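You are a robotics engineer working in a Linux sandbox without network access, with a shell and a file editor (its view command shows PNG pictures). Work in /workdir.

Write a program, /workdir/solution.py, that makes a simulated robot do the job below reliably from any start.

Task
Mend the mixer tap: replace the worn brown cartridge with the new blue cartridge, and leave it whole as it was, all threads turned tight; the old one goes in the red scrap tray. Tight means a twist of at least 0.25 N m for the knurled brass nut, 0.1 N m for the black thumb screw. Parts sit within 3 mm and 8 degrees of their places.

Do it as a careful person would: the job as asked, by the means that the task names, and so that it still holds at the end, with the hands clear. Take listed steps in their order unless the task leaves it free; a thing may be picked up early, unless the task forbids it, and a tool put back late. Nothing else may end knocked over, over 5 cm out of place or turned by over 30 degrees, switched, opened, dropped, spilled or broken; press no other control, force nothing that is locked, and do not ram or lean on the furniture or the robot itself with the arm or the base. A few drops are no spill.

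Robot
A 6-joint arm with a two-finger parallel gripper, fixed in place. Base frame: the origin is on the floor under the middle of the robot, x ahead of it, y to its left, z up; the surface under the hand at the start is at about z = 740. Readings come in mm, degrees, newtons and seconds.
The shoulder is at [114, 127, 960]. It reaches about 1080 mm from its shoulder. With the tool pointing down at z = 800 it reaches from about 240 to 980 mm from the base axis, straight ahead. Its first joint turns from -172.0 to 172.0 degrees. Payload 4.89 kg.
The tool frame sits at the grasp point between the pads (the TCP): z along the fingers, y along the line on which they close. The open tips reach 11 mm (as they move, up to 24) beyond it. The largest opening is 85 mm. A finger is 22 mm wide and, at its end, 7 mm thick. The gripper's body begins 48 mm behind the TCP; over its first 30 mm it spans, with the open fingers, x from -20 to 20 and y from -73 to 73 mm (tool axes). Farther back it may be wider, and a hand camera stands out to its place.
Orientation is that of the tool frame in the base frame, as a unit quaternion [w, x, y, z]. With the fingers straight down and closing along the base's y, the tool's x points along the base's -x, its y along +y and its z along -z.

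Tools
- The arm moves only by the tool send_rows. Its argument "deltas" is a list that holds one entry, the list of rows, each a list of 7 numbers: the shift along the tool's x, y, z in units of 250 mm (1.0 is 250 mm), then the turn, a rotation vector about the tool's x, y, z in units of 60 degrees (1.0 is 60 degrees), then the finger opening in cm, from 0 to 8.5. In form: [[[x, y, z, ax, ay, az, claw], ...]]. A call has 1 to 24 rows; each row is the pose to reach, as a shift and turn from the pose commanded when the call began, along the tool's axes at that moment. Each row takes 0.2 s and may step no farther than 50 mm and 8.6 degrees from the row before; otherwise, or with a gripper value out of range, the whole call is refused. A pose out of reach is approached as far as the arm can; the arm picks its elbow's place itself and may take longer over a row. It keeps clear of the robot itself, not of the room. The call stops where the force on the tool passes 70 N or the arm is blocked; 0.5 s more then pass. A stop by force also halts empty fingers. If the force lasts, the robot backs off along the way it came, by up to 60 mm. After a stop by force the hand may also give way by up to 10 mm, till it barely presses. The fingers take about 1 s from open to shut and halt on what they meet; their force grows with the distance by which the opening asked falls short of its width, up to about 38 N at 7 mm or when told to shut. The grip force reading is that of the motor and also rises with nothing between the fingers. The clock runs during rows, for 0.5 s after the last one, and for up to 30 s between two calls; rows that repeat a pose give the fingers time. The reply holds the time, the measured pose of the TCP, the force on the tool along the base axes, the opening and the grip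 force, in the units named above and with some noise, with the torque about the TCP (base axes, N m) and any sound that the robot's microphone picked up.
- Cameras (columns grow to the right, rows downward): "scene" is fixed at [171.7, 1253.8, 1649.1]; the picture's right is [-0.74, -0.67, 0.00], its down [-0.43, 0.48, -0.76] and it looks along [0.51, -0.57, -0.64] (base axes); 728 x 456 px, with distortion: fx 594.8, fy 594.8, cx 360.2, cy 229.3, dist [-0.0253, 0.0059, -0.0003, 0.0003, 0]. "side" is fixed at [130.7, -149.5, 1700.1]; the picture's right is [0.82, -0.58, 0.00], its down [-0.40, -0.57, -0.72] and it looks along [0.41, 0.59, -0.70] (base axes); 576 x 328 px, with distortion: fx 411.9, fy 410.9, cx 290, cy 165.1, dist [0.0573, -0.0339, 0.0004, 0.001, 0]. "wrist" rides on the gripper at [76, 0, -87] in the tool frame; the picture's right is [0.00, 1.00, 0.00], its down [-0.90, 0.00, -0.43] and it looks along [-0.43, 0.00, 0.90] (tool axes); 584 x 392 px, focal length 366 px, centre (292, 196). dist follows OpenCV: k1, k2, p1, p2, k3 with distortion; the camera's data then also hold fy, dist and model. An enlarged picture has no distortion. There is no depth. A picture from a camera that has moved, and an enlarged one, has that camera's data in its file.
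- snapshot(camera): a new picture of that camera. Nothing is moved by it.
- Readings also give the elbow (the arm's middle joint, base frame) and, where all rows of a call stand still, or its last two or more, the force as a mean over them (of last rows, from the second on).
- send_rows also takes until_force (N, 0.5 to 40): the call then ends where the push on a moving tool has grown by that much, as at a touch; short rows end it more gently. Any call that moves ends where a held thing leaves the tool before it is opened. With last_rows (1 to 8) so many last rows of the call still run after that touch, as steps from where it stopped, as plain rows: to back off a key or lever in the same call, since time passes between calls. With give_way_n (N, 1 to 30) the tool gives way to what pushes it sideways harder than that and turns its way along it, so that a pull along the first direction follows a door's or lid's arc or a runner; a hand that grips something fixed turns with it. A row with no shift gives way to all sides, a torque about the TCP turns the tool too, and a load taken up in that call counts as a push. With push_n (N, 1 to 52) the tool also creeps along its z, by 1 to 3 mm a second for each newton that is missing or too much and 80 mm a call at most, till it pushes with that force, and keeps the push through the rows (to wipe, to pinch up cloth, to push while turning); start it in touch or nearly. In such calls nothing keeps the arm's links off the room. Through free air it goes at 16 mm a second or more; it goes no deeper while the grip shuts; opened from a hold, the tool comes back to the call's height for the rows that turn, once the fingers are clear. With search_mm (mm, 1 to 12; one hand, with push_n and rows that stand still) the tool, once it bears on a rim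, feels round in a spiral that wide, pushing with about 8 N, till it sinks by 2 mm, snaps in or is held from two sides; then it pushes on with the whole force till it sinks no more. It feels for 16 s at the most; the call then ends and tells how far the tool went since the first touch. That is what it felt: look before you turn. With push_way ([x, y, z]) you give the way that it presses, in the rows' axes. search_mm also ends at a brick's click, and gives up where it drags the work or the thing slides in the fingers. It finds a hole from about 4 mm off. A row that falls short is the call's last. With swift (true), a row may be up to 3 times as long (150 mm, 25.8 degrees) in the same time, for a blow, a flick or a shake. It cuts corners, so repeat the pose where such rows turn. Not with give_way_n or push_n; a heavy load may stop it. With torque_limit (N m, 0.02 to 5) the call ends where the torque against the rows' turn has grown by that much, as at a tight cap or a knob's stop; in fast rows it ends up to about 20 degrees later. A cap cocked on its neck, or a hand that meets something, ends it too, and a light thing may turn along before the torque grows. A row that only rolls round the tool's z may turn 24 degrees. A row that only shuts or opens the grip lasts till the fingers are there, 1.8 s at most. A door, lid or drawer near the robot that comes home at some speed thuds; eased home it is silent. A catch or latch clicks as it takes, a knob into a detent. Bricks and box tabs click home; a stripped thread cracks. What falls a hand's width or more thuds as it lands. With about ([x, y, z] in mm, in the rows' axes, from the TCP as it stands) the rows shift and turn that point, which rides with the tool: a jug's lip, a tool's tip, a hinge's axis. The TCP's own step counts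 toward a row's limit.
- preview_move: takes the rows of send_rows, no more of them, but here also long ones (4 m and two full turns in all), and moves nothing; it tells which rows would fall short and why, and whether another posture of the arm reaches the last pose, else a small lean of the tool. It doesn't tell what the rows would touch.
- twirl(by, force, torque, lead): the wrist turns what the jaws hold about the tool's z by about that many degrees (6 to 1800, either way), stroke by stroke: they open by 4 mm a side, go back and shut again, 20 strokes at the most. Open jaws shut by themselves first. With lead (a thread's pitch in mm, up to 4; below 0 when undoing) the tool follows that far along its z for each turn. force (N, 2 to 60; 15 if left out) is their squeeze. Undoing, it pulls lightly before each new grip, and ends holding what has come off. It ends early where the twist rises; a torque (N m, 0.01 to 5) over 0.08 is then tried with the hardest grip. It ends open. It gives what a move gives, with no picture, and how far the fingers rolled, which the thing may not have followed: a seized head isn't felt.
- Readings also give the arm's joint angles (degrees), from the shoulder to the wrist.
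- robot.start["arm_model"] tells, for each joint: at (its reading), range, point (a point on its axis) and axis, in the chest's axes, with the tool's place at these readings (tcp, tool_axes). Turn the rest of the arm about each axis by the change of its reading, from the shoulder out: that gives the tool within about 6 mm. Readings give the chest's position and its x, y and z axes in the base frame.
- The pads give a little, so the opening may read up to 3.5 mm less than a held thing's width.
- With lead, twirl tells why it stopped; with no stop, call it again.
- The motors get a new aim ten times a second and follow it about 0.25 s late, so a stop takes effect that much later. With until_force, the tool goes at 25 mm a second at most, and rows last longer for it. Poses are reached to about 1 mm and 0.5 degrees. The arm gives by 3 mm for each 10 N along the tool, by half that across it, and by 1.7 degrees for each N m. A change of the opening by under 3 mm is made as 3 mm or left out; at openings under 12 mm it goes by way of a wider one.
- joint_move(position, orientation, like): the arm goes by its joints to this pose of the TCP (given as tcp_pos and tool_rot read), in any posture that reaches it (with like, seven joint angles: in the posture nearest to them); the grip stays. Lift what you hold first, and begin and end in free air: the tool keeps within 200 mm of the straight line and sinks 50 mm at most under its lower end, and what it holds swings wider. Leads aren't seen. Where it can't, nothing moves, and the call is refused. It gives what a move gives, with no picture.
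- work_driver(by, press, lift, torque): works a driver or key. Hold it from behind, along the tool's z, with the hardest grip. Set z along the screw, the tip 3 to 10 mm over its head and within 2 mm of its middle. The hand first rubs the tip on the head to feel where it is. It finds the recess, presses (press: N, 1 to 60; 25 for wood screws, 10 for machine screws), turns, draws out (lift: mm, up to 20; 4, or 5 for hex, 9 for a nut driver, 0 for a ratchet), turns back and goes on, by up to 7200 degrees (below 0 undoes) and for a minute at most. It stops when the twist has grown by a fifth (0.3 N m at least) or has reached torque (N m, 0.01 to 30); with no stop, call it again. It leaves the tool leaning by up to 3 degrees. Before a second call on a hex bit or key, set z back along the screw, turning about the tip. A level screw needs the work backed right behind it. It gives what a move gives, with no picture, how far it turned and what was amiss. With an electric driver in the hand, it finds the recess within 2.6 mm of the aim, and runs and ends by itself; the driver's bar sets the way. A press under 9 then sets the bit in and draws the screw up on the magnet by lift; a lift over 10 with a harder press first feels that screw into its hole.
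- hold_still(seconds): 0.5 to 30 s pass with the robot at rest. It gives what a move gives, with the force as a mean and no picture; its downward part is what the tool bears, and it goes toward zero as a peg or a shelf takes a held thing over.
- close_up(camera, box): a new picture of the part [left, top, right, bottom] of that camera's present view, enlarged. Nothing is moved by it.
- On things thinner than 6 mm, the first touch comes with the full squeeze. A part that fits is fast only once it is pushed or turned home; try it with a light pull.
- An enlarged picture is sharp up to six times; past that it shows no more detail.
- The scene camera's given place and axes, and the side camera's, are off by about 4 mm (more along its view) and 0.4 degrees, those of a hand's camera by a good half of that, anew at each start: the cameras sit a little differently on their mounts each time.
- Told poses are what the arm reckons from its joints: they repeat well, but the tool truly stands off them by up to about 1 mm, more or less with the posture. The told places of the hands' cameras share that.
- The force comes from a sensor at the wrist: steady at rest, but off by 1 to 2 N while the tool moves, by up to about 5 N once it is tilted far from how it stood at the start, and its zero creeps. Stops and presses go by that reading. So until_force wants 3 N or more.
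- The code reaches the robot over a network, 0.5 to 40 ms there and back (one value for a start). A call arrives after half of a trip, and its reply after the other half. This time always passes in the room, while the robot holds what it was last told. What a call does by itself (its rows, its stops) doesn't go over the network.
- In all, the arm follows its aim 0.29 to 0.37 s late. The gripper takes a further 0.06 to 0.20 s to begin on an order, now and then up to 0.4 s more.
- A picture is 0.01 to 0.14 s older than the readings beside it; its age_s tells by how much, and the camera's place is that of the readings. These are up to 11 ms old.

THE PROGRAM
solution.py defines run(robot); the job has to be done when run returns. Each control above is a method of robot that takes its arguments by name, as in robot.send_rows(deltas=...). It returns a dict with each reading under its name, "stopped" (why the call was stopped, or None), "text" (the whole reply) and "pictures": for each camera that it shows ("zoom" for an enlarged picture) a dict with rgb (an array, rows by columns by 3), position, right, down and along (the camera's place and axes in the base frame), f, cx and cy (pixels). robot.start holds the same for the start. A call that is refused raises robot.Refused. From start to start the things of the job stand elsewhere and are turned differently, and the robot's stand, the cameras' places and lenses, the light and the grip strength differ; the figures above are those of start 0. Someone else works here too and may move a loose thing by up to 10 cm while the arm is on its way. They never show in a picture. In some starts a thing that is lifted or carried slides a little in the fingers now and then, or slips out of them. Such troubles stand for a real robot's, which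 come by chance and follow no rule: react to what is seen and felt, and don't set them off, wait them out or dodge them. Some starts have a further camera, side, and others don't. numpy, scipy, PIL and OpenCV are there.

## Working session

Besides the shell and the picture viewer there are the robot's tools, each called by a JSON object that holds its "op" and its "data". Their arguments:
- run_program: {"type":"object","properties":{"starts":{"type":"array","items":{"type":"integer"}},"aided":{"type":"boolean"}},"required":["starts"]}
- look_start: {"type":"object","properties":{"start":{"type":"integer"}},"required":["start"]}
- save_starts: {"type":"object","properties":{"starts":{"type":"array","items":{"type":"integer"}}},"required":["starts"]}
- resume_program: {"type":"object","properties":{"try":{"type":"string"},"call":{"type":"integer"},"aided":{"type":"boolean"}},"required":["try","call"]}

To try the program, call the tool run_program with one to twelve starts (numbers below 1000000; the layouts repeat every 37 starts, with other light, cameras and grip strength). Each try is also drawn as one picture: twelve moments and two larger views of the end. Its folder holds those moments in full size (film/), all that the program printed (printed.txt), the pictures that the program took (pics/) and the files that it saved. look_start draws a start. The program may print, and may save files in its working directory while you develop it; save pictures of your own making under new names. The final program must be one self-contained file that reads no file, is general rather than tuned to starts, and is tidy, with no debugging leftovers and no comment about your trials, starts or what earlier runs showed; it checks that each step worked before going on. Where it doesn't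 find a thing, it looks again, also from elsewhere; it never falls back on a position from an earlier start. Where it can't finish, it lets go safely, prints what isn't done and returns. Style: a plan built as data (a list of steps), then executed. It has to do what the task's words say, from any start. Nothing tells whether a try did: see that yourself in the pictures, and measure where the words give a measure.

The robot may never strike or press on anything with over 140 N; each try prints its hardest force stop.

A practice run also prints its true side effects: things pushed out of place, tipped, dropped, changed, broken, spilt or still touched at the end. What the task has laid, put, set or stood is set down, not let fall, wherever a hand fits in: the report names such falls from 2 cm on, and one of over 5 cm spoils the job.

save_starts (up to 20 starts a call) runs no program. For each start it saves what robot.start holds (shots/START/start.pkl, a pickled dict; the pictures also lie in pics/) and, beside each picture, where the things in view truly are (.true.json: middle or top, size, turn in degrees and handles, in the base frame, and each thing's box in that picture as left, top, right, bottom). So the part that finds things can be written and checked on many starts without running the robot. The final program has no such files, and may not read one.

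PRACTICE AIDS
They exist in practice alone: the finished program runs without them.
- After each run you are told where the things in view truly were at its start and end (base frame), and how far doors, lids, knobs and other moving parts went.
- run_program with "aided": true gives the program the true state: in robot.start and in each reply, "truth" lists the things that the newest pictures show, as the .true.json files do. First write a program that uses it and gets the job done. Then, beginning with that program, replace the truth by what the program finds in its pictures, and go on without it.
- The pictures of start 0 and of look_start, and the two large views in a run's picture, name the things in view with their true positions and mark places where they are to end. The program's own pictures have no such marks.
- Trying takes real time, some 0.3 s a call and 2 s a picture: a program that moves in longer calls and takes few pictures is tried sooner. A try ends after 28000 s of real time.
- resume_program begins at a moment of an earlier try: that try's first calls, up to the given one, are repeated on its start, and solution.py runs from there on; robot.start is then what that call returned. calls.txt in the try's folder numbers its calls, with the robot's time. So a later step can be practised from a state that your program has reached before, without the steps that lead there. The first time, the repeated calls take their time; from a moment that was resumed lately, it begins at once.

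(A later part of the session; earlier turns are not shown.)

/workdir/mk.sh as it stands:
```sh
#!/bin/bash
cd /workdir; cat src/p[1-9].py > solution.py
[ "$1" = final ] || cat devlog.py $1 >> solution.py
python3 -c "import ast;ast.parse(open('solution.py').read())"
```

```bash
cd /workdir && sed -n 1,330p src/p5.py
```

```text
# ----------------------------------------------------------------- the job

STROKE = 330.0
SLANT = 52.0     # the tool leans no farther from straight down
APPROACH = 45.0  # how far the open jaws come along their axis, for a makeshift hold
DRAW = 48.0      # how far a part is dragged at a time


class Job(Bench):
    """The steps of the repair. Each can be run again after a trouble, and goes on from what it finds."""

    def __init__(self, robot):
        super().__init__(robot)
        self.room = None    # points on the bench,
        self.bare = None    # and which of them were seen to be bare
        self.span = 0.0     # the width of what was last clasped
        self.proper = True  # whether the held part can be fitted as it is held
        self.swing = 0      # how far it has to turn between the pads to come upright
        self.tried = []     # poses of the tool in which taking a part has failed

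    # -- where the hand can go

    def can_work_at(self, tool):
        reaches = self.arm.can_reach
        return (tilt_of(tool) > 180 - SLANT and reaches(tool) and reaches(shift(z=18) @ tool)
                and reaches(self.aloft(tool)))

    def is_clear(self, part, tool, opening, margin):
        """Whether the hand and the wrist keep off the bench and all but this part, at this pose."""
        others, hand = self.surroundings(part).bulk(), apply(tool, hand_points(opening))
        wrist = np.vstack([self.arm.wrist_joints(tool), apply(tool, [0, 0, -150])])
        x, y, z = apply(inverse(self.board), wrist).T
        off_board = (x > BOARD_HALF[0] + 60) | (abs(y) > BOARD_HALF[1])
        return (hand[:, 2].min() > self.floor_at(xy_of(tool), self.tap) + 1 and not others.holds(hand, margin).any()
                and np.all(z > np.where(off_board, 140, 70)) and not others.holds(wrist, 65).any())

    def can_take(self, part, tool, width, play, margin):
        """Whether the jaws, open by play more than width, get to this pose and shut there."""
        above = tool @ shift(z=-APPROACH)
        way = [tool, tool @ shift(z=-APPROACH / 2)] + [shift(z=z) @ above for z in (0, 25, 50, 75)]
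        return (self.is_clear(part, tool, width, margin)
                and all(self.is_clear(part, pose, width + play, margin) for pose in way))

    def choose_hold(self, part, place, ranks):
        """The handiest hold of these ranks on the part at this place, and the jaws' play round it; or None."""
        options = []
        for hold in part.holds:
            tool = place @ hold.pose
            if hold.rank in ranks and self.can_work_at(tool):
                cost = hold.cost + abs(self.arm.posture(tool)[1]) / 60 + 40 * abs(tool[2, 1]) - 20 * tool[2, 2] ** 2
                cost += 50 * (hold.rank <= LEANING and not part.pitch
                              and not self.can_work_at(self.seat_of(part) @ hold.pose))
                failures = sum(angle_between(tool, old) < 35 and norm(xy_of(old) - xy_of(tool)) < 25
                               for old in self.tried)
                if failures < 2 or not part.fallen:
                    options += [(cost + 150 * failures + extra, hold, *room)
                                for extra, *room in ((0, 14, 5), (25, 12, 2), (90, 7, 1))]
        for _, hold, play, margin in sorted(options, key=lambda option: option[0]):
            if (self.is_fitted(part) and hold.rank <= LEANING
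                    or self.can_take(part, place @ hold.pose, hold.width, play, margin)):
                return hold, play
        return None

    # -- taking

    def surround(self, part, tool, opening, approach):
        """Brings the open jaws round the part, along their axis."""
        arm = self.arm
        arm.opening = opening
        above = tool @ shift(z=-approach)
        self.travel(above)
        arm.line(arm.eased(above), step=30)
        if part.holder is None:
            before = part.pose
            if not self.measure(part):
                raise Trouble(f"the {part.name} is no longer where it was")
            if part.fallen and norm(xy_of(part.pose) - xy_of(before)) < 3:
                part.pose = before
            above, tool = (part.pose @ inverse(before) @ pose for pose in (above, tool))
        arm.trim(arm.eased(above), within=1.0)
        if arm.line(tool, step=4.0, until_force=4.0):
            arm.trim(tool)
        elif part.fallen and norm(arm.pose[:3, 3] - tool[:3, 3]) < 3:
            arm.rise(1.0)
        else:
            arm.line(arm.eased(above), step=10)
            raise Trouble(f"the fingers met something at the {part.name}")
        arm.tare()

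    @staticmethod
    def approach(part, hold):
        """How far the fingertips go along a part to get to this hold."""
        tips = apply(hold.pose, [0, 0, finger_reach(hold.width)])
        return APPROACH if hold.rank > LEANING else part.height - tips[2] + 6

    def has_grip(self):
        return abs(self.arm.gap - self.span) < 4

    def check_grip(self, part):
        if not self.has_grip():
            raise Trouble(f"the {part.name} isn't between the fingers")

    def check_hold(self, part):
        self.check_grip(part)
        if not self.inspect(part):
            self.proper = False

    def clasp(self, part, hold):
        self.span, self.proper, self.swing = hold.width, hold.rank <= LEANING, hold.swing
        self.arm.grip(0)
        self.check_grip(part)

    def lift(self, part):
        """Draws the clasped part off the tap, or off the bench."""
        arm, start, before = self.arm, self.arm.aim, (part.holder, part.pose, part.fallen)
        way = [shift(z=part.entry + 4 if part.holder else 8) @ start]
        place = self.place_of(part)
        if not self.proper:
            way += [way[0] @ shift(z=-APPROACH), self.aloft(way[0] @ shift(z=-APPROACH))]
            place, part.fallen = rolled_towards(place, -start[:3, 2]) if part.is_round else place, True
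        self.attach(part, HAND, place)
        for pose in way:
            if not arm.line(arm.eased(pose), step=4.0, until_force=max(7, part.snap)) and self.has_grip():
                arm.line(start, step=4.0, until_force=7)
                self.note(part, *before)
                raise Trouble(f"the {part.name} doesn't come free")
            self.check_grip(part)
        self.tried = []
        for rider in self.riders(part):
            rider.pose = shift(z=rider.seat)
        arm.line(self.aloft(arm.aim), step=25, rest=1)
        self.check_hold(part)

    def drag(self, part):
        """Draws a part along under the shut fingertips: out into the open, or over onto its foot."""
        arm, place, others = self.arm, self.place_of(part), self.surroundings(part)
        points, middle = apply(place, part.plain.edges[:, 0]), apply(place, [0, 0, part.height / 2])
        near = points[norm(points[:, :2] - middle[:2]) < 25]
        top = near[near[:, 2] > near[:, 2].max() - 2].mean(0)

        def drawback(way):
            checks = ((0.25, 0), (0.5, 0), (1.0, 0), (1.0, 20))
            crowding = sum(others.holds(points + share * way, margin).mean() for share, margin in checks)
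            return crowding + way @ (place[:3, 2] + middle / 2000) / DRAW / 10

        for way in sorted((apply(turn(z=heading), [DRAW, 0, 0]) for heading in range(0, 360, 15)), key=drawback):
            for tool in turnings(rolled_towards(pointing_down(top, top[2], 0), way), ANY_SIDE[::3]):
                tool = arm.eased(tool) @ shift(z=-finger_reach(0))
                if all(self.can_work_at(pose) and self.can_take(part, pose, 0, 0, 2)
                       for pose in (tool, shift(*way) @ tool)):
                    self.travel(tool)
                    arm.grip(0)
                    arm.line(shift(z=18) @ tool, step=30)
                    arm.feel_down(tool[2, 3] - 5)
                    arm.draw_along(way, 6)
                    arm.line(self.aloft(arm.aim), step=15, rest=1)
                    self.forget(part)
                    return self.survey(part, middle + way / 2)
        raise Trouble(f"the hand can't get at the {part.name}")

    def take(self, part):
        """Picks the part up, or else shifts it so that it can be picked up."""
        self.locate(part)
        place = self.place_of(part)
        choice = self.choose_hold(part, place, range(STANDS_IT if part.fallen else STRAIGHT, MOVES_IT + 1))
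        if choice is None and part.holder is None:
            return self.drag(part)
        if choice is None:
            raise Trouble(f"the hand can't get at the {part.name} on the tap")
        hold, play = choice
        self.tried.append(place @ hold.pose)
        self.surround(part, place @ hold.pose, hold.width + play, self.approach(part, hold))
        self.clasp(part, hold)
        self.lift(part)

    def fetch(self, part, goal_of):
        """Gets the part into the hand, in a hold that reaches its goal; stands it up first if it fell over."""
        for _ in range(12):
            held = self.held()
            if held is None:
                self.take(part)
            elif held is part and goal_of(part) is not None:
                return
            else:
                self.lay_aside(held)
        raise Trouble(f"the hand gets no good hold on the {part.name}")

    # -- setting down

    def tool_for(self, part, goal):
        """The tool's pose when it leaves the held part at goal."""
        if self.swing:
            goal = shift(z=5) @ goal @ about(HUB, turn(y=self.swing))
        return goal @ inverse(part.pose)

    def release(self, part, holder, pose):
        """Opens the jaws and rises, leaving the part at this pose on holder."""
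        self.note(part, holder, pose, fallen=tilt_of(pose) > 45)
        self.arm.grip(self.span + 12)
        self.arm.line(self.aloft(self.arm.aim), step=15, rest=1)

    def set_down(self, part, goal):
        """Sets the held part down at goal, feeling for the surface."""
        arm = self.arm
        self.travel(self.tool_for(part, goal))
        arm.line(arm.eased(shift(z=25) @ self.tool_for(part, goal)), step=30, rest=1)
        self.check_hold(part)
        tool = self.tool_for(part, goal)
        touched = not arm.line(shift(z=6) @ tool, step=4.0, until_force=4.0) or arm.feel_down(tool[2, 3] - 8)
        self.check_grip(part)
        if not touched or arm.pose[2, 3] > tool[2, 3] + 5:
            raise Trouble(f"the {part.name} doesn't meet the surface where it should")
        self.release(part, None, goal)

    def swing_down(self, part, goal):
        """Stands the held lever on the end of its tail and swings it down to goal, turning between the pads."""
        arm, tool = self.arm, self.tool_for(part, goal)
        arc = [shift(*(apply(goal @ about(TAIL_END, turn(y=angle)), HUB) - apply(tool @ part.pose, HUB))) @ tool
               for angle in np.linspace(self.swing, 3, 8)]
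        self.travel(arc[0])
        arm.line(shift(z=25) @ arc[0], step=30)
        if not arm.feel_down(arc[0][2, 3] - 8, step=3.0):
            raise Trouble(f"the {part.name} doesn't meet the surface where it should")
        for pose in arc[1:]:
            arm.line(pose, step=4.0, until_force=20)
        self.check_grip(part)
        self.release(part, None, goal)

    def poses_at(self, part, point, rest):
        """Poses in which the held part can be brought to rest like this on a point, the handiest first."""
        goals = [standing(point, point[2], heading) @ rest for heading in ANY_SIDE]
        goals.sort(key=lambda goal: abs(self.arm.posture(self.tool_for(part, goal))[1]))
        return (goal for goal in goals if self.can_work_at(self.tool_for(part, goal)))

    def bare_places(self):
        """Points of the bench to put things on, the best first; and a map of the bare space round every point."""
        points, bare = self.room, self.bare.copy()
        for edge in self.surroundings().edges[:, 0]:
            bare &= norm(points[..., :2] - edge[:2]) > 4
        space = 5.0 * cv2.distanceTransform(np.pad(bare, 1).astype(np.uint8), cv2.DIST_L2, 5)[1:-1, 1:-1]
        to_tap = norm(points[..., :2] - xy_of(self.tap.pose))
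        to_others = np.min([norm(points[..., :2] - xy_of(other.pose)) for other in self.loose()], 0)
        cost = to_tap / 8 + 3 * np.maximum(0, 55 - space) + np.maximum(0, 100 - to_others)
        cost += 6 * (BOARD_Z - points[..., 2])
        usable = ((space > 30) & (to_tap > 115))[::3, ::3]
        return points[::3, ::3][usable][np.argsort(cost[::3, ::3][usable])], space

    def parking_place(self, part):
        """A bare, roomy place for the held part, from which it can well be taken again; or None."""
        points, space = self.bare_places()
        for rest in part.rests:
            ranks = ([STRAIGHT], [STANDS_IT], [TURNS_IT])[round(tilt_of(rest) / 90)]
            for point in points:
                for goal in self.poses_at(part, point, rest):
                    local = (apply(goal, part.shape.edges[:, 0]) - self.room[0, 0]) @ self.board[:3, :2]
                    if (map_coordinates(space, local.T / 5.0, order=1).min() > 8
                            and self.is_clear(part, self.tool_for(part, goal), self.span + 12, 12)
                            and self.choose_hold(part, goal, ranks) is not None):
                        return goal, point
        return None, None

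    def lay_aside(self, part):
        """Sets the held part down on a bare place, after a look at that place."""
        for _ in range(4):
            goal, point = self.parking_place(part)
            if goal is None:
                break
            patch = (ring(self.span / 2 + 14, 0) + ring(8, 0)).at(shift(*point))
            self.travel(next(self.viewpoints(None, 0, patch), self.tool_for(part, goal)))
            view = self.review()
            seen = patch.seen_from(view.camera[:3, 3], self.in_the_way(None, self.arm.pose))[None, :, 0]
            is_bare = seen.size and (self.matches(view, seen, GREEN) | self.matches(view, seen, TAN)).mean() > 0.85
            before, self.bare = self.bare, self.bare & (norm(self.room - point) > 20)
            if is_bare and self.is_clear(part, self.tool_for(part, goal), self.span + 12, 8):
                (self.swing_down if self.swing else self.set_down)(part, goal)
                self.bare = before
                return
        raise Trouble(f"there is no room for the {part.name}")

    # -- threads

    def is_fast(self):
        """Tries the clasped part with a light pull."""
        self.arm.rest()
        height = self.arm.aim[2, 3]
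        fast = self.arm.load(-5.0, 3.0)
        self.arm.line(at_height(self.arm.aim, height), step=2.5)
        return fast

    def over_thread(self, part):
        """The tool's pose on a threaded part, as far as that is screwed down."""
        return self.seat_of(part) @ shift(z=part.pose[2, 3] - part.seat) @ part.holds[0].pose

    def straddle(self, part, wrist):
        """Brings the open jaws round a threaded part, at this angle of the last joint."""
        hold, tool = part.holds[0], self.arm.with_wrist(self.over_thread(part), wrist)
        self.surround(part, tool, hold.width + 14, self.approach(part, hold))

    def stroke(self, part, angle, **options):
        """Turns the clasped part along its thread; tells whether it went all the way."""
        arm, before = self.arm, self.arm.wrist
        went = arm.roll(angle, part.pitch * angle / 360, **options)
        height = part.pose[2, 3] - part.pitch * (arm.wrist - before) / 360
        part.pose = shift(z=np.clip(height, part.seat, part.seat + part.thread))
        return went

    def swing_back(self, part, wrist):
        """Opens the jaws and rolls back to this angle of the last joint, level with the part."""
        arm = self.arm
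        arm.grip(self.span + 10)
        arm.roll(wrist - arm.wrist, arm.aim[2, 3] - self.over_thread(part)[2, 3])

    def undo(self, part):
        """Unscrews the part till a light pull lifts it; ends with the jaws on it."""
        self.locate(part)
        self.straddle(part, STROKE / 2)
        self.clasp(part, part.holds[0])
        for _ in range(9):
            if part.pose[2, 3] > part.seat + part.thread - 0.1 and not self.is_fast():
                return
            if self.arm.wrist < 0:
                self.swing_back(part, STROKE / 2)
                self.clasp(part, part.holds[0])
            self.stroke(part, -STROKE)
        raise Trouble(f"the {part.name} doesn't come off its thread")

    def wind_up(self, part, zero):
        """Turns on by degrees while the twist grows; tells whether it reached the part's torque."""
```

```bash
cd /workdir && sed -n 330,600p src/p5.py; cat devlog.py; cat tl.sh tr.sh lg.sh
```

```text
        """Turns on by degrees while the twist grows; tells whether it reached the part's torque."""
        twists = [0.0]
        while self.arm.wrist < WRIST_LIMIT - 3:
            self.stroke(part, 3.0)
            twists.append(self.arm.twist - zero)
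            if np.mean(twists[-2:]) >= part.torque:
                return True
            if len(twists) > 4 and max(twists[-3:]) < 0.05:
                break
        return False

    def drive(self, part):
        """One stroke down the thread: brisk at first, slow near the seat; tells whether the part is tight."""
        arm = self.arm
        arm.rest()
        zero = arm.twist
        self.clasp(part, part.holds[0])
        arm.rise(-4.0 * GIVE)
        brisk = min(STROKE / 2 - arm.wrist, 360 * (part.pose[2, 3] - part.seat) / part.pitch - 200)
        free = brisk < 24 or self.stroke(part, brisk, torque_limit=0.12)
        while arm.wrist < STROKE / 2 - 5:
            if not free and self.wind_up(part, zero):
                return True
            free = not free or self.stroke(part, min(120.0, STROKE / 2 - arm.wrist), step=5.0, torque_limit=0.07)
        return False

    def tighten(self, part):
        self.straddle(part, -STROKE / 2)
        for _ in range(9):
            if self.drive(part):
                self.arm.rest()
                return self.release(part, part.base, shift(z=part.seat))
            self.swing_back(part, -STROKE / 2)
        raise Trouble(f"the {part.name} doesn't get tight")

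    # -- fitting

    def is_seated(self, part):
        """Looks whether a part is down on its seat."""
        if not self.gauge(part, self.arm.wrist):
            self.seek(part)
        if not self.is_fitted(part):
            raise Trouble(f"the {part.name} isn't on the tap")
        if part.pose[2, 3] < part.seat + 2.2:
            part.pose = shift(z=part.seat)
        return part.pose[2, 3] == part.seat

    def tap_goal(self, part):
        """The held part's place on the tap, or None if this hold doesn't get it there."""
        if not self.proper and tilt_of(part.rests[0]) < 45:
            return None
        seat = self.seat_of(part)
        for goal in self.poses_at(part, seat[:3, 3], shift()) if part.pitch else [seat]:
            tool = self.tool_for(part, goal)
            has_room = self.proper or self.is_clear(part, shift(z=part.thread) @ tool, self.span, 0)
            if has_room and self.can_work_at(tool):
                return goal
        return None

    def offer(self, part):
        """Brings the part to the tap and feels it in, till it rests on its seat or its thread."""
        arm = self.arm
        self.fetch(part, self.tap_goal)
        self.locate(self.tap, arm.posture(self.tool_for(part, self.seat_of(part)))[1] * (not part.pitch))
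        self.fetch(part, self.tap_goal)
        self.travel(self.tool_for(part, self.tap_goal(part)))
        self.check_hold(part)
        goal = self.tap_goal(part)
        if goal is None:
            raise Trouble(f"the {part.name} has shifted in the hand")
        tool, foot = self.tool_for(part, goal), part.pose[:3, 3]
        above, bottom = arm.eased(shift(z=part.entry + 4) @ tool), tool[2, 3] + part.thread
        arm.trim(self.aloft(above), foot, within=1.0)
        if arm.line(above, step=4.0, until_force=4.0):
            arm.trim(above, foot, within=0.3)
            arm.tare()
            way_down = at_height(arm.aim, bottom - 6)
            way_down[:3, :3] = tool[:3, :3]
            arm.line(way_down, step=1.5, until_force=4.0)
        for push in (10, 16):
            self.check_grip(part)
            if arm.pose[2, 3] > bottom + 2:
                arm.feel_round(push)
        self.check_grip(part)
        if abs(arm.pose[2, 3] - bottom) > 3:
            raise Trouble(f"the {part.name} doesn't go on: it stands {arm.pose[2, 3] - bottom:.1f} mm high")

    def tray_goal(self, part):
        """A place in the scrap tray that this hold reaches, or None."""
        middle = xy_of(self.tray.pose)
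        for inward in (0, 12, 24):
            xy = middle * (1 - inward / norm(middle))
            for goal in self.poses_at(part, [*xy, self.floor_at(xy)], part.rests[0]):
                if self.is_clear(part, self.tool_for(part, goal), self.span + 12, 3):
                    return goal
        return None

    def is_scrapped(self, part):
        self.locate(self.tray)
        self.locate(part)
        return np.abs(apply(inverse(self.tray.pose) @ self.place_of(part), [0, 0, 18])[:2]).max() < 40

    # -- the steps

    def find_things(self):
        for _ in range(3):
            fixed = [name for name in self.robot.start["pictures"] if name != "wrist"]
            self.board = find_board([View(self.robot.snapshot(camera=name)["pictures"][name]) for name in fixed])
            if self.board is not None:
                break
            self.arm.go(turn(z=-20) @ self.arm.aim)
        else:
            raise Trouble("the work board is nowhere to be seen")
        view = self.overlook()
        self.green = np.median(tint(view.colours(apply(self.board, grid((0, 0), BOARD_HALF - 20, 8)))), (0, 1))
        for part in (self.tap, self.tray, self.parts["new"]):
            if not self.identify(part, view, xy_of(self.board), (270, 400)):
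                self.seek(part)
        self.calibrate()
        view.camera = view.told @ self.error
        self.map_room(view)

    def map_room(self, view):
        """Notes where the board, and the table in front of it, are bare."""
        rim = frame(-BOARD_HALF[0], BOARD_HALF[0], BOARD_HALF[1], 0, spacing=10)
        self.board, _, _ = fit(rim, self.board, [view], (15, 15, 0, 0, 0, 4), windows=(30, 15, 8, 4))
        points = apply(self.board, grid((-55, 0), BOARD_HALF + [55, 0], 5.0))
        on_board = apply(inverse(self.board), points)[..., 0] > -BOARD_HALF[0]
        points[~on_board, 2] = TABLE_Z
        bare = np.where(on_board, self.matches(view, points, GREEN), self.matches(view, points, TAN))
        bare = cv2.medianBlur(bare.astype(np.uint8), 3) > 0
        bare[1:] &= on_board[1:] == on_board[:-1]
        self.room, self.bare = points, bare

    def loosen(self, part):
        """Unscrews the part and leaves it standing in its hole."""
        self.undo(part)
        self.arm.feel_down(self.arm.aim[2, 3] - 3)
        self.release(part, part.base, shift(z=part.seat + part.thread))

    def remove(self, part):
        if part.pose is None:
            self.seek(part)
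        if self.is_fitted(part) and part.pitch:
            self.undo(part)
            self.lift(part)
        elif part.holder is part.base and self.held() is None:
            self.take(part)
        if self.held() is not None:
            self.lay_aside(self.held())

    def scrap(self, part):
        self.fetch(part, self.tray_goal)
        self.locate(self.tray)
        self.fetch(part, self.tray_goal)
        self.set_down(part, self.tray_goal(part))
        if not self.is_scrapped(part):
            raise Trouble(f"the {part.name} isn't in the scrap tray")

    def confirm_scrapped(self, part):
        if self.held() is not None or not self.is_scrapped(part):
            self.scrap(part)

    def push_on(self, part):
        arm, force = self.arm, part.snap + 6.0
        self.offer(part)
        arm.rest()
        arm.load(force, 3 + 2 * GIVE * force)
        arm.load(0.0, 3 + 2 * GIVE * force)
        if part.snap and not self.is_fast():
            raise Trouble(f"the {part.name} hasn't snapped on")
        self.release(part, part.base, shift(z=part.seat))
        for rider in self.riders(part):
            rider.pose = shift(z=rider.seat + rider.thread)
        if not self.is_seated(part):
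            raise Trouble(f"the {part.name} isn't down on its seat")

    def screw_on(self, part):
        if part.pose is None or self.is_fitted(part) and not self.gauge(part, 0):
            self.seek(part)
        if not self.is_fitted(part) or part.pose[2, 3] > part.seat + part.thread + 2.5:
            self.offer(part)
            self.release(part, part.base, shift(z=part.seat + part.thread))
            self.locate(part, self.arm.wrist)
        self.tighten(part)
        if not self.is_seated(part):
            self.undo(part)
            self.lift(part)
            raise Trouble(f"the {part.name} jammed before it was down")

    def recover(self):
        """After a trouble: frees the jaws, rises, and looks for what has left the hand."""
        arm, held = self.arm, self.held()
        arm.rest()
        is_lost = held is not None and not self.has_grip()
        for part in [*self.riders(held), held] if is_lost else []:
            self.forget(part)
        if self.held() is None and arm.opening == 0:
            arm.grip(max(arm.gap, self.span) + 12)
        if arm.aim[2, 3] < TRAVEL_Z:
            arm.line(self.aloft(arm.aim), step=5.0, until_force=22)
        if is_lost:
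            self.seek(held)

    def withdraw(self):
        """Takes the hand clear of the work; what it still holds is first lowered onto a bare place, just as it is."""
        arm, held = self.arm, self.held()
        for point in self.bare_places()[0] if held else []:
            tool = shift(*(point - apply(self.place_of(held), [0, 0, held.height / 2]))) @ arm.pose
            if arm.can_reach(tool) and arm.can_reach(self.aloft(tool)):
                self.travel(tool)
                arm.feel_down(tool[2, 3], step=3.0)
                self.release(held, None, self.place_of(held))
                break
        if self.board is not None:
            self.overlook()

    def perform(self, text, step, names=(), shaken=False):
        """Runs a step, and again after each trouble while patience lasts; tells whether it was done."""
        patience = 8
        while patience > 0:
            try:
                if shaken:
                    self.recover()
                step(self, *(self.parts[name] for name in names))
                return True
            except (Trouble, self.robot.Refused) as trouble:
                print(f"Could not {text}: {trouble}.")
                patience, shaken = patience - getattr(trouble, "weight", 1), True
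        return False


PLAN = [
    ("find the tap, the new cartridge and the tray", Job.find_things, []),
    ("undo the thumb screw", Job.loosen, ["screw"]),
    ("take off the lever, with the screw in it", Job.remove, ["lever"]),
    ("take off the cover", Job.remove, ["cover"]),
    ("take off the nut", Job.remove, ["nut"]),
    ("put the worn cartridge in the scrap tray", Job.scrap, ["old"]),
    ("put in the new cartridge", Job.push_on, ["new"]),
    ("screw the nut on tight", Job.screw_on, ["nut"]),
    ("press on the cover", Job.push_on, ["cover"]),
    ("put on the lever", Job.push_on, ["lever"]),
    ("turn the thumb screw tight", Job.screw_on, ["screw"]),
    ("see that the worn cartridge is still in the tray", Job.confirm_scrapped, ["old"]),
    ("take the hand clear", Job.withdraw, []),
]


def run(robot):
    job = Job(robot)
    for index, step in enumerate(PLAN):
        if not job.perform(*step):
            job.perform("let go safely", Job.withdraw, shaken=True)
            print("Not done: " + "; ".join(text for text, *_ in PLAN[index:]) + ".")
            return
    print("The tap is mended.")


# ======== development logging
np.set_printoptions(precision=2,suppress=True,linewidth=200)
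import functools, json, traceback, time as _time
_LOG=open('log.txt','w'); _S={'t':0,'n':0,'truth':{},'depth':0}
_NAMES={'tap':'mixer tap','worn cartridge':'worn brown cartridge','new cartridge':'blue cartridge','nut':'nut','cover':'chrome cover','lever':'tap lever','thumb screw':'black thumb screw','scrap tray':'red scrap tray'}
_MID={'tap':(29.7,0,45),'worn cartridge':(1.5,0,29),'new cartridge':(1.5,0,29),'nut':(0,0,13.5),'cover':(0,0,18),'lever':(36.5,0,14.5),'thumb screw':(0,0,11),'scrap tray':(0,0,11)}
def log(*a): print(f"{_S['t']:6.1f} #{_S['n']:<3d}"+' '*_S['depth'],*a,file=_LOG,flush=True)
def _v(T): return np.r_[T[:3,3],rotation_of(T)]
class _Robot:
    def __init__(s,r): s._r=r; s.start=r.start; s.Refused=r.Refused
    def __getattr__(s,name):
        f=getattr(s._r,name)
        def call(**kw):
            r=f(**kw); _S['n']+=1; _S['t']=r.get('time_s',_S['t'])
            if 'truth' in r:
                for t in r['truth']:
                    if 'centre' not in t: continue
                    t['n']=_S['n']; o=_S['truth'].get(t['name']); _S['truth'][t['name']]=t
                    if o and (np.abs(np.subtract(o['centre'],t['centre'])).max()>3 or abs((o.get('tilt') or 0)-(t.get('tilt') or 0))>5): log('  TRUTH',t['name'],o['centre'],f"#{o['n']} ->",t['centre'],t['yaw'],t.get('tilt'))
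            if name=='send_rows':
                rows=kw['deltas'][0]; L=np.array(rows[-1])*([250]*3+[60]*3+[10])
                extra=[l[:70] for l in r['text'].split('\n') if l.startswith(('heard','stopped','out of')) or 'reach' in l]
                log(f"  .{len(rows)} {np.round(L,1).tolist()} {({k:v for k,v in kw.items() if k!='deltas'}) or ''} p{r['tcp_pos']} j{r['joint angles'][-1]} F{r.get('mean force',r['force'])} T{r['wrist_torque'][2]} g{r['finger_gap']}",*extra)
            else: log('  .'+name,kw)
            return r
        return call
def _cmp(job,part):
    if part.pose is None: return ''
    P=job.place_of(part); out=f"{part.name} at {P[:3,3]} h{heading_of(P):.1f} lean{tilt_of(P):.1f}"+" FALLEN"*bool(part.fallen)
    if part.holder is not None: out+=f" rel{_v(part.pose if part.holder is not HAND else turn(x=180)@part.pose)}"
    t=next((t for k,t in _S['truth'].items() if _NAMES[part.name] in k),None)
    if t and t['n']>=_S['n']-1: out+=f" | err{apply(P,_MID[part.name])-t['centre']} {wrap(heading_of(P)-t['yaw']+90):.1f} tilt{t.get('tilt')}"
    return out
def _wrap(cls,name):
    f=getattr(cls,name)
    @functools.wraps(f)
    def g(self,*a,**k):
        parts=[x for x in a if isinstance(x,Part)]
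        if name not in('spot','settle'): log('>',name,*[p.name for p in parts])
        _S['depth']+=1
        try: r=f(self,*a,**k)
        except Trouble as e:
            _S['depth']-=1
            if not hasattr(e,'seen'): e.seen=1; log('!',name,e,[(t['name'],t['centre'],t['yaw'],t.get('tilt'),t['n']) for p in parts for k,t in _S['truth'].items() if _NAMES[p.name] in k])
            raise
        _S['depth']-=1
        if name=='settle': log('  settle',parts[0].name,r[0][:3,3],f'h{heading_of(r[0]):.0f} share {r[1]:.2f}')
        elif name=='spot': log('  spot',parts[0].name,r[0][0] if r[0][0] is None else r[0][0][:3,3],f'share {r[0][1]:.2f}')
        elif name=='calibrate': log('< cal',_v(self.error),_cmp(self,self.tap))
        elif name in('inspect','measure','gauge','seek','survey'): log('<',name,r,f"s{_S.get('share',0):.2f}",_cmp(self,parts[0]))
        elif name in('is_fast','wind_up'): log('<',name,r)
        return r
    setattr(cls,name,g)
for _n in 'locate inspect spot settle calibrate seek measure gauge survey'.split(): _wrap(Bench,_n)
for _n in 'take surround lift set_down lay_aside undo tighten offer is_fast wind_up is_seated recover drag swing_down'.split(): _wrap(Job,_n)
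_tri=Bench.triangulate
def _tri2(self,part,views,middle):
    r=_tri(self,part,views,middle); log('  triangulate',len(views),middle,r is not None and f'{r[:3,3]} h{heading_of(r):.0f} tilt{tilt_of(r):.0f}'); return r
Bench.triangulate=_tri2
_ch=Job.choose_hold
def _ch2(self,part,place,ranks):
    r=_ch(self,part,place,ranks)
    if len(ranks)>1: log('  hold',part.name,r and (r[0].rank,r[0].width,r[1],round(180-tilt_of(place@r[0].pose)),round(r[0].cost)))
    return r
Job.choose_hold=_ch2
_fit=fit
def fit(*a,**k):
    r=_fit(*a,**k); _S['share']=r[2]; return r
_run=run
def run(robot):
    try: _run(_Robot(robot))
    except Exception:
        log(traceback.format_exc()); print(traceback.format_exc()[-500:])
#!/bin/bash
for d in $(ls -d runs/$1*); do echo "== $d"; grep -h "DROP\| ! \|triangulate\|hold \|> drag\|> swing\|Traceback" $d/log.txt | sed "s/  */ /g; s/('[a-z ]*', //" | cut -c1-${2:-130} | head -${3:-20}; done
#!/bin/bash
# troubles of a batch
for d in $(ls -d runs/$1*); do echo "== $d $(tail -1 $d/printed.txt | cut -c1-60)"; grep -h "DROP\|BREAK\| ! \|< seek\|triangulate\|Traceback\|Error" $d/log.txt | sed 's/  */ /g; s/; the commanded pose is now the measured one//' | cut -c1-${2:-170} | head -${3:-14}; done
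#!/bin/bash
# lg.sh run from-pattern lines [raw]
f=$(ls -d runs/$1*)/log.txt
if [ -n "$4" ]; then sed -n "/$2/,\$p" $f | grep -v "TRUTH\|settle\|spot\|close_up\|snapshot\|> inspect\|> measure\|> locate" | head -$3 | sed 's/, 0\.0, 0\.0, 0\.0,/,0,0,0,/; s/  */ /g; s/; the.*//; s/force on the tool changed.*/F/' | cut -c1-185
else sed -n "/$2/,\$p" $f | grep -v "TRUTH\|  \.\|settle\|spot\|> inspect\|> measure\|> locate" | head -$3 | sed 's/  */ /g' | cut -c1-185; fi
```

```bash
cd /workdir && sed -i "s/^_INJ=.*/_INJ=dict(p=0.15,most=2,torque=False,salt=5,only=['worn cartridge','new cartridge','nut','cover'],plan=None)/" inject.py && ./mk.sh inject.py && grep -n "^_INJ" solution.py
```

```text
1830:_INJ=dict(p=0.15,most=2,torque=False,salt=5,only=['worn cartridge','new cartridge','nut','cover'],plan=None)
```

{"op": "run_program", "data": {"starts": [65,66,67,68,69,70], "aided": true}}

```text
start 65: the program ran to its end; ended at 593 s after 455 calls; force stops 0; side effects: none; picture: runs/030_start65/film.png
truly, at the start (base frame, mm): mixer tap middle [684.0, 288.0, 794.0], turned -85.0 degrees; blue cartridge middle [749.0, 416.0, 778.0], turned 69.0 degrees; tap lever middle [678.0, 288.0, 879.0], turned -85.0 degrees; chrome cover middle [714.0, 291.0, 845.0], turned -85.0 degrees; black thumb screw middle [714.0, 291.0, 884.0], turned -85.0 degrees; scrap top [690.0, 78.0, 753.0], turned -87.0 degrees
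truly, at the end (base frame, mm): mixer tap middle [684.0, 288.0, 794.0], turned -85.0 degrees; blue cartridge middle [712.0, 291.0, 850.0], turned -85.0 degrees; tap lever middle [677.0, 288.0, 879.0], turned -86.0 degrees; chrome cover middle [714.0, 291.0, 845.0], turned -85.0 degrees; black thumb screw middle [714.0, 291.0, 884.0], turned 122.0 degrees; worn brown cartridge middle [689.0, 80.0, 782.0], turned -180.0 degrees; scrap top [690.0, 78.0, 753.0], turned -87.0 degrees; green work board middle [721.0, 325.0, 754.0], turned -87.0 degrees; red scrap tray middle [690.0, 78.0, 760.0], turned -87.0 degrees
Could not take off the nut: forced drop of the nut.
Could not put in the new cartridge: forced drop of the new cartridge.
The tap is mended.

start 66: the program ran to its end; ended at 1293 s after 834 calls; force stops 0; side effects: none; picture: runs/030_start66/film.png
truly, at the start (base frame, mm): mixer tap middle [804.0, 381.0, 794.0], turned -119.0 degrees; blue cartridge middle [790.0, 185.0, 778.0], turned -88.0 degrees; tap lever middle [799.0, 384.0, 879.0], turned -119.0 degrees; chrome cover middle [831.0, 366.0, 845.0], turned -119.0 degrees; black thumb screw middle [831.0, 366.0, 884.0], turned -119.0 degrees; scrap top [799.0, 107.0, 753.0], turned -88.0 degrees
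truly, at the end (base frame, mm): mixer tap middle [805.0, 381.0, 794.0], turned -119.0 degrees; blue cartridge middle [830.0, 368.0, 850.0], turned -119.0 degrees; tap lever middle [800.0, 385.0, 879.0], turned -120.0 degrees; chrome cover middle [831.0, 367.0, 845.0], turned -120.0 degrees; black thumb screw middle [831.0, 367.0, 884.0], turned 93.0 degrees; worn brown cartridge middle [800.0, 109.0, 782.0], turned -180.0 degrees; scrap top [799.0, 108.0, 753.0], turned -88.0 degrees; green work board middle [836.0, 354.0, 754.0], turned -88.0 degrees; red scrap tray middle [799.0, 108.0, 760.0], turned -88.0 degrees
Could not take off the nut: forced drop of the nut.
Could not put in the new cartridge: forced drop of the new cartridge.
Could not put in the new cartridge: the new cartridge is no longer where it was.
Could not put in the new cartridge: the new cartridge is no longer where it was.
Could not screw the nut on tight: the arm doesn't reach so far.
Could not screw the nut on tight: the hand gets no good hold on the nut.
The tap is mended.

start 67: the program ran to its end; ended at 939 s after 653 calls; force stops 0; side effects: none; picture: runs/030_start67/film.png
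truly, at the start (base frame, mm): mixer tap middle [714.0, 381.0, 794.0], turned -87.0 degrees; blue cartridge middle [854.0, 370.0, 778.0], turned 115.0 degrees; tap lever middle [708.0, 381.0, 879.0], turned -87.0 degrees; chrome cover middle [744.0, 383.0, 845.0], turned -87.0 degrees; black thumb screw middle [744.0, 383.0, 884.0], turned -87.0 degrees; scrap top [751.0, 84.0, 753.0], turned -87.0 degrees
truly, at the end (base frame, mm): mixer tap middle [714.0, 380.0, 794.0], turned -87.0 degrees; blue cartridge middle [743.0, 382.0, 850.0], turned -86.0 degrees; tap lever middle [707.0, 380.0, 879.0], turned -87.0 degrees; chrome cover middle [744.0, 382.0, 845.0], turned 160.0 degrees; black thumb screw middle [744.0, 382.0, 884.0], turned 116.0 degrees; worn brown cartridge middle [751.0, 86.0, 782.0], turned -179.0 degrees; scrap top [751.0, 84.0, 753.0], turned -87.0 degrees; green work board middle [784.0, 331.0, 754.0], turned -87.0 degrees; red scrap tray middle [751.0, 84.0, 760.0], turned -87.0 degrees
Could not take off the cover: the arm was stopped in row 4: the held thing left the tool; the commanded pose is now the measured one.
Could not put the worn cartridge in the scrap tray: forced drop of the worn cartridge.
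Could not press on the cover: forced drop of the cover.
Could not press on the cover: the cover doesn't meet the surface where it should.
Could not press on the cover: the cover isn't between the fingers.
The tap is mended.

start 68: the program ran to its end; ended at 549 s after 429 calls; force stops 0; side effects: none; picture: runs/030_start68/film.png
truly, at the start (base frame, mm): mixer tap middle [823.0, 395.0, 794.0], turned -63.0 degrees; blue cartridge middle [862.0, 179.0, 778.0], turned -77.0 degrees; tap lever middle [818.0, 392.0, 879.0], turned -63.0 degrees; chrome cover middle [850.0, 409.0, 845.0], turned -63.0 degrees; black thumb screw middle [850.0, 409.0, 884.0], turned -63.0 degrees; scrap top [819.0, 98.0, 753.0], turned -89.0 degrees
truly, at the end (base frame, mm): mixer tap middle [824.0, 395.0, 794.0], turned -63.0 degrees; blue cartridge middle [849.0, 408.0, 850.0], turned -63.0 degrees; tap lever middle [818.0, 392.0, 879.0], turned -63.0 degrees; chrome cover middle [851.0, 408.0, 845.0], turned -62.0 degrees; black thumb screw middle [851.0, 408.0, 884.0], turned 140.0 degrees; worn brown cartridge middle [818.0, 96.0, 782.0], turned -1.0 degrees; scrap top [819.0, 98.0, 753.0], turned -89.0 degrees; green work board middle [860.0, 344.0, 754.0], turned -89.0 degrees; red scrap tray middle [819.0, 98.0, 760.0], turned -89.0 degrees
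Could not take off the cover: forced drop of the cover.
The tap is mended.

start 69: the program ran to its end; ended at 657 s after 477 calls; force stops 0; side effects: none; picture: runs/030_start69/film.png
truly, at the start (base frame, mm): mixer tap middle [826.0, 392.0, 794.0], turned -85.0 degrees; blue cartridge middle [965.0, 332.0, 778.0], turned 135.0 degrees; tap lever middle [820.0, 391.0, 879.0], turned -85.0 degrees; chrome cover middle [856.0, 394.0, 845.0], turned -85.0 degrees; black thumb screw middle [856.0, 394.0, 884.0], turned -85.0 degrees; scrap top [829.0, 100.0, 753.0], turned -89.0 degrees; red scrap tray middle [829.0, 100.0, 760.0], turned -89.0 degrees
truly, at the end (base frame, mm): mixer tap middle [826.0, 392.0, 794.0], turned -86.0 degrees; blue cartridge middle [855.0, 394.0, 850.0], turned -84.0 degrees; tap lever middle [820.0, 391.0, 879.0], turned -84.0 degrees; chrome cover middle [856.0, 394.0, 845.0], turned -86.0 degrees; black thumb screw middle [856.0, 394.0, 884.0], turned 122.0 degrees; worn brown cartridge middle [830.0, 101.0, 782.0], turned 180.0 degrees; scrap top [830.0, 100.0, 753.0], turned -89.0 degrees; green work board middle [871.0, 346.0, 754.0], turned -89.0 degrees; red scrap tray middle [830.0, 100.0, 760.0], turned -89.0 degrees
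Could not put the worn cartridge in the scrap tray: forced drop of the worn cartridge.
Could not put in the new cartridge: the arm doesn't reach so far.
Could not put in the new cartridge: forced drop of the new cartridge.
The tap is mended.

start 70: the program ran to its end; ended at 627 s after 476 calls; force stops 0; side effects: none; picture: runs/030_start70/film.png
truly, at the start (base frame, mm): mixer tap middle [791.0, 369.0, 794.0], turned -91.0 degrees; blue cartridge middle [758.0, 255.0, 778.0], turned -89.0 degrees; tap lever middle [784.0, 369.0, 879.0], turned -91.0 degrees; chrome cover middle [821.0, 368.0, 845.0], turned -91.0 degrees; black thumb screw middle [821.0, 368.0, 884.0], turned -91.0 degrees; scrap top [761.0, 156.0, 753.0], turned 58.0 degrees; red scrap tray middle [761.0, 156.0, 760.0], turned 58.0 degrees
truly, at the end (base frame, mm): mixer tap middle [791.0, 369.0, 794.0], turned -91.0 degrees; blue cartridge middle [820.0, 369.0, 850.0], turned -90.0 degrees; tap lever middle [785.0, 369.0, 879.0], turned -91.0 degrees; chrome cover middle [821.0, 369.0, 845.0], turned -91.0 degrees; black thumb screw middle [821.0, 369.0, 884.0], turned 121.0 degrees; worn brown cartridge middle [761.0, 156.0, 782.0], turned -179.0 degrees; scrap top [761.0, 156.0, 753.0], turned 58.0 degrees; green work board middle [802.0, 391.0, 754.0], turned -89.0 degrees; red scrap tray middle [761.0, 156.0, 760.0], turned 58.0 degrees
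Could not put the worn cartridge in the scrap tray: forced drop of the worn cartridge.
Could not put in the new cartridge: forced drop of the new cartridge.
The tap is mended.
```

```bash
cd /workdir && ./tl.sh 030_start66 170 70; ./tl.sh 030_start69 170 20
```

```text
== runs/030_start66
 89.7 #59 hold lever (0, 32, 14, 0, 0)
 116.9 #79 hold cover (0, 48, 14, 0, 0)
 203.7 #128 DROP nut 1 7
 207.5 #130 ! lay_aside forced drop of the nut [[1004.0, 293.0, 761.0], 94.0, 90, 130)]
 224.2 #144 triangulate 3 [1002.62 292.64 761. ] [990.32 291.48 761.31] h-178 tilt89
 239.4 #148 hold worn cartridge (0, 8, 14, 0, 0)
 268.2 #175 hold new cartridge (0, 8, 14, 0, 0)
 283.0 #187 DROP new cartridge 4 9
 287.0 #189 ! locate forced drop of the new cartridge [[804.0, 381.0, 794.0], -119.0, 0, 189)]
 308.0 #211 triangulate 3 [831.47 366.19 862. ] False
 332.2 #223 triangulate 3 [801.66 274.36 761.5 ] [793.67 301.63 761.16] h-49 tilt90
 346.6 #227 hold new cartridge (3, 58, 7, 45, 234)
 351.3 #230 ! surround the new cartridge is no longer where it was [[803.0, 274.0, 761.0], 17.0, 90, 230)]
 361.2 #236 hold new cartridge None
 361.2 #236 > drag new cartridge
 390.2 #253 triangulate 3 [802.08 249.75 761.03] [789.24 300.41 760.5 ] h111 tilt89
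 404.8 #257 hold new cartridge None
 404.8 #257 > drag new cartridge
 434.7 #274 triangulate 3 [806.3 250.32 760.77] [790.36 300.82 761.17] h110 tilt90
 449.3 #278 hold new cartridge None
 449.3 #278 > drag new cartridge
 479.0 #295 triangulate 3 [806.3 250.28 761.18] [791.54 299.61 760.85] h31 tilt90
 494.7 #299 hold new cartridge None
 494.7 #299 > drag new cartridge
 524.4 #316 triangulate 3 [800.64 248.17 760.9 ] [793.38 300.39 760.28] h108 tilt89
 538.2 #320 hold new cartridge (3, 58, 7, 30, 234)
 582.2 #348 hold new cartridge (2, 25.0, 14, 45, 144)
 587.4 #352 ! surround the new cartridge is no longer where it was [[855.0, 496.0, 763.0], -120.0, 90, 352)]
 598.3 #359 hold new cartridge (2, 25.0, 14, 45, 144)
 650.0 #389 hold new cartridge (0, 8, 14, 0, 0)
 694.2 #428 hold nut (3, 42, 14, 16, 210)
 735.2 #454 hold nut (2, 42, 14, 47, 140)
 737.5 #455 ! surround the arm doesn't reach so far [[898.0, 183.0, 770.0], 30.0, 90, 455)]
 741.9 #460 hold nut (2, 42, 14, 47, 140)
 788.4 #487 hold nut (2, 42, 14, 45, 140)
 834.2 #514 hold nut (2, 42, 14, 45, 140)
 877.8 #541 hold nut (2, 42, 14, 45, 140)
 920.9 #567 hold nut (2, 42, 14, 45, 140)
 963.2 #593 hold nut (2, 42, 14, 45, 140)
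1012.4 #623 ! offer the hand gets no good hold on the nut [[897.0, 198.0, 763.0], 90.0, 0, 623)]
1017.5 #628 hold nut (0, 41.5, 14, 0, 0)
1125.5 #702 hold cover (0, 48, 14, 0, 0)
1171.7 #739 hold lever (0, 32, 14, 16, 0)
== runs/030_start69
 84.0 #57 hold lever (0, 32, 14, 0, 0)
 110.8 #78 hold cover (0, 48, 14, 0, 0)
 206.5 #138 hold worn cartridge (0, 8, 14, 0, 0)
 219.2 #148 DROP worn cartridge 0 4
 221.9 #150 ! lift forced drop of the worn cartridge [[855.0, 394.0, 850.0], -87.0, 0, 150)]
 228.8 #160 hold worn cartridge (0, 8, 14, 1, 0)
 260.6 #190 hold new cartridge (1, 8, 14, 32, 58)
 269.4 #195 ! surround the arm doesn't reach so far [[965.0, 332.0, 778.0], 135.0, 0, 195)]
 278.8 #201 hold new cartridge (1, 8, 14, 16, 32)
 290.2 #210 DROP new cartridge 3 9
 294.5 #212 ! lay_aside forced drop of the new cartridge [[888.0, 260.0, 778.0], 113.0, 0, 212)]
 309.0 #225 triangulate 3 [867.52 251.86 778. ] [887.51 259.47 747.93] h0 tilt0
 322.6 #229 hold new cartridge (0, 8, 14, 0, 0)
 362.1 #264 hold nut (0, 41.5, 14, 0, 0)
 473.4 #338 hold cover (0, 48, 14, 0, 0)
 524.9 #382 hold lever (0, 32, 14, 16, 0)
```

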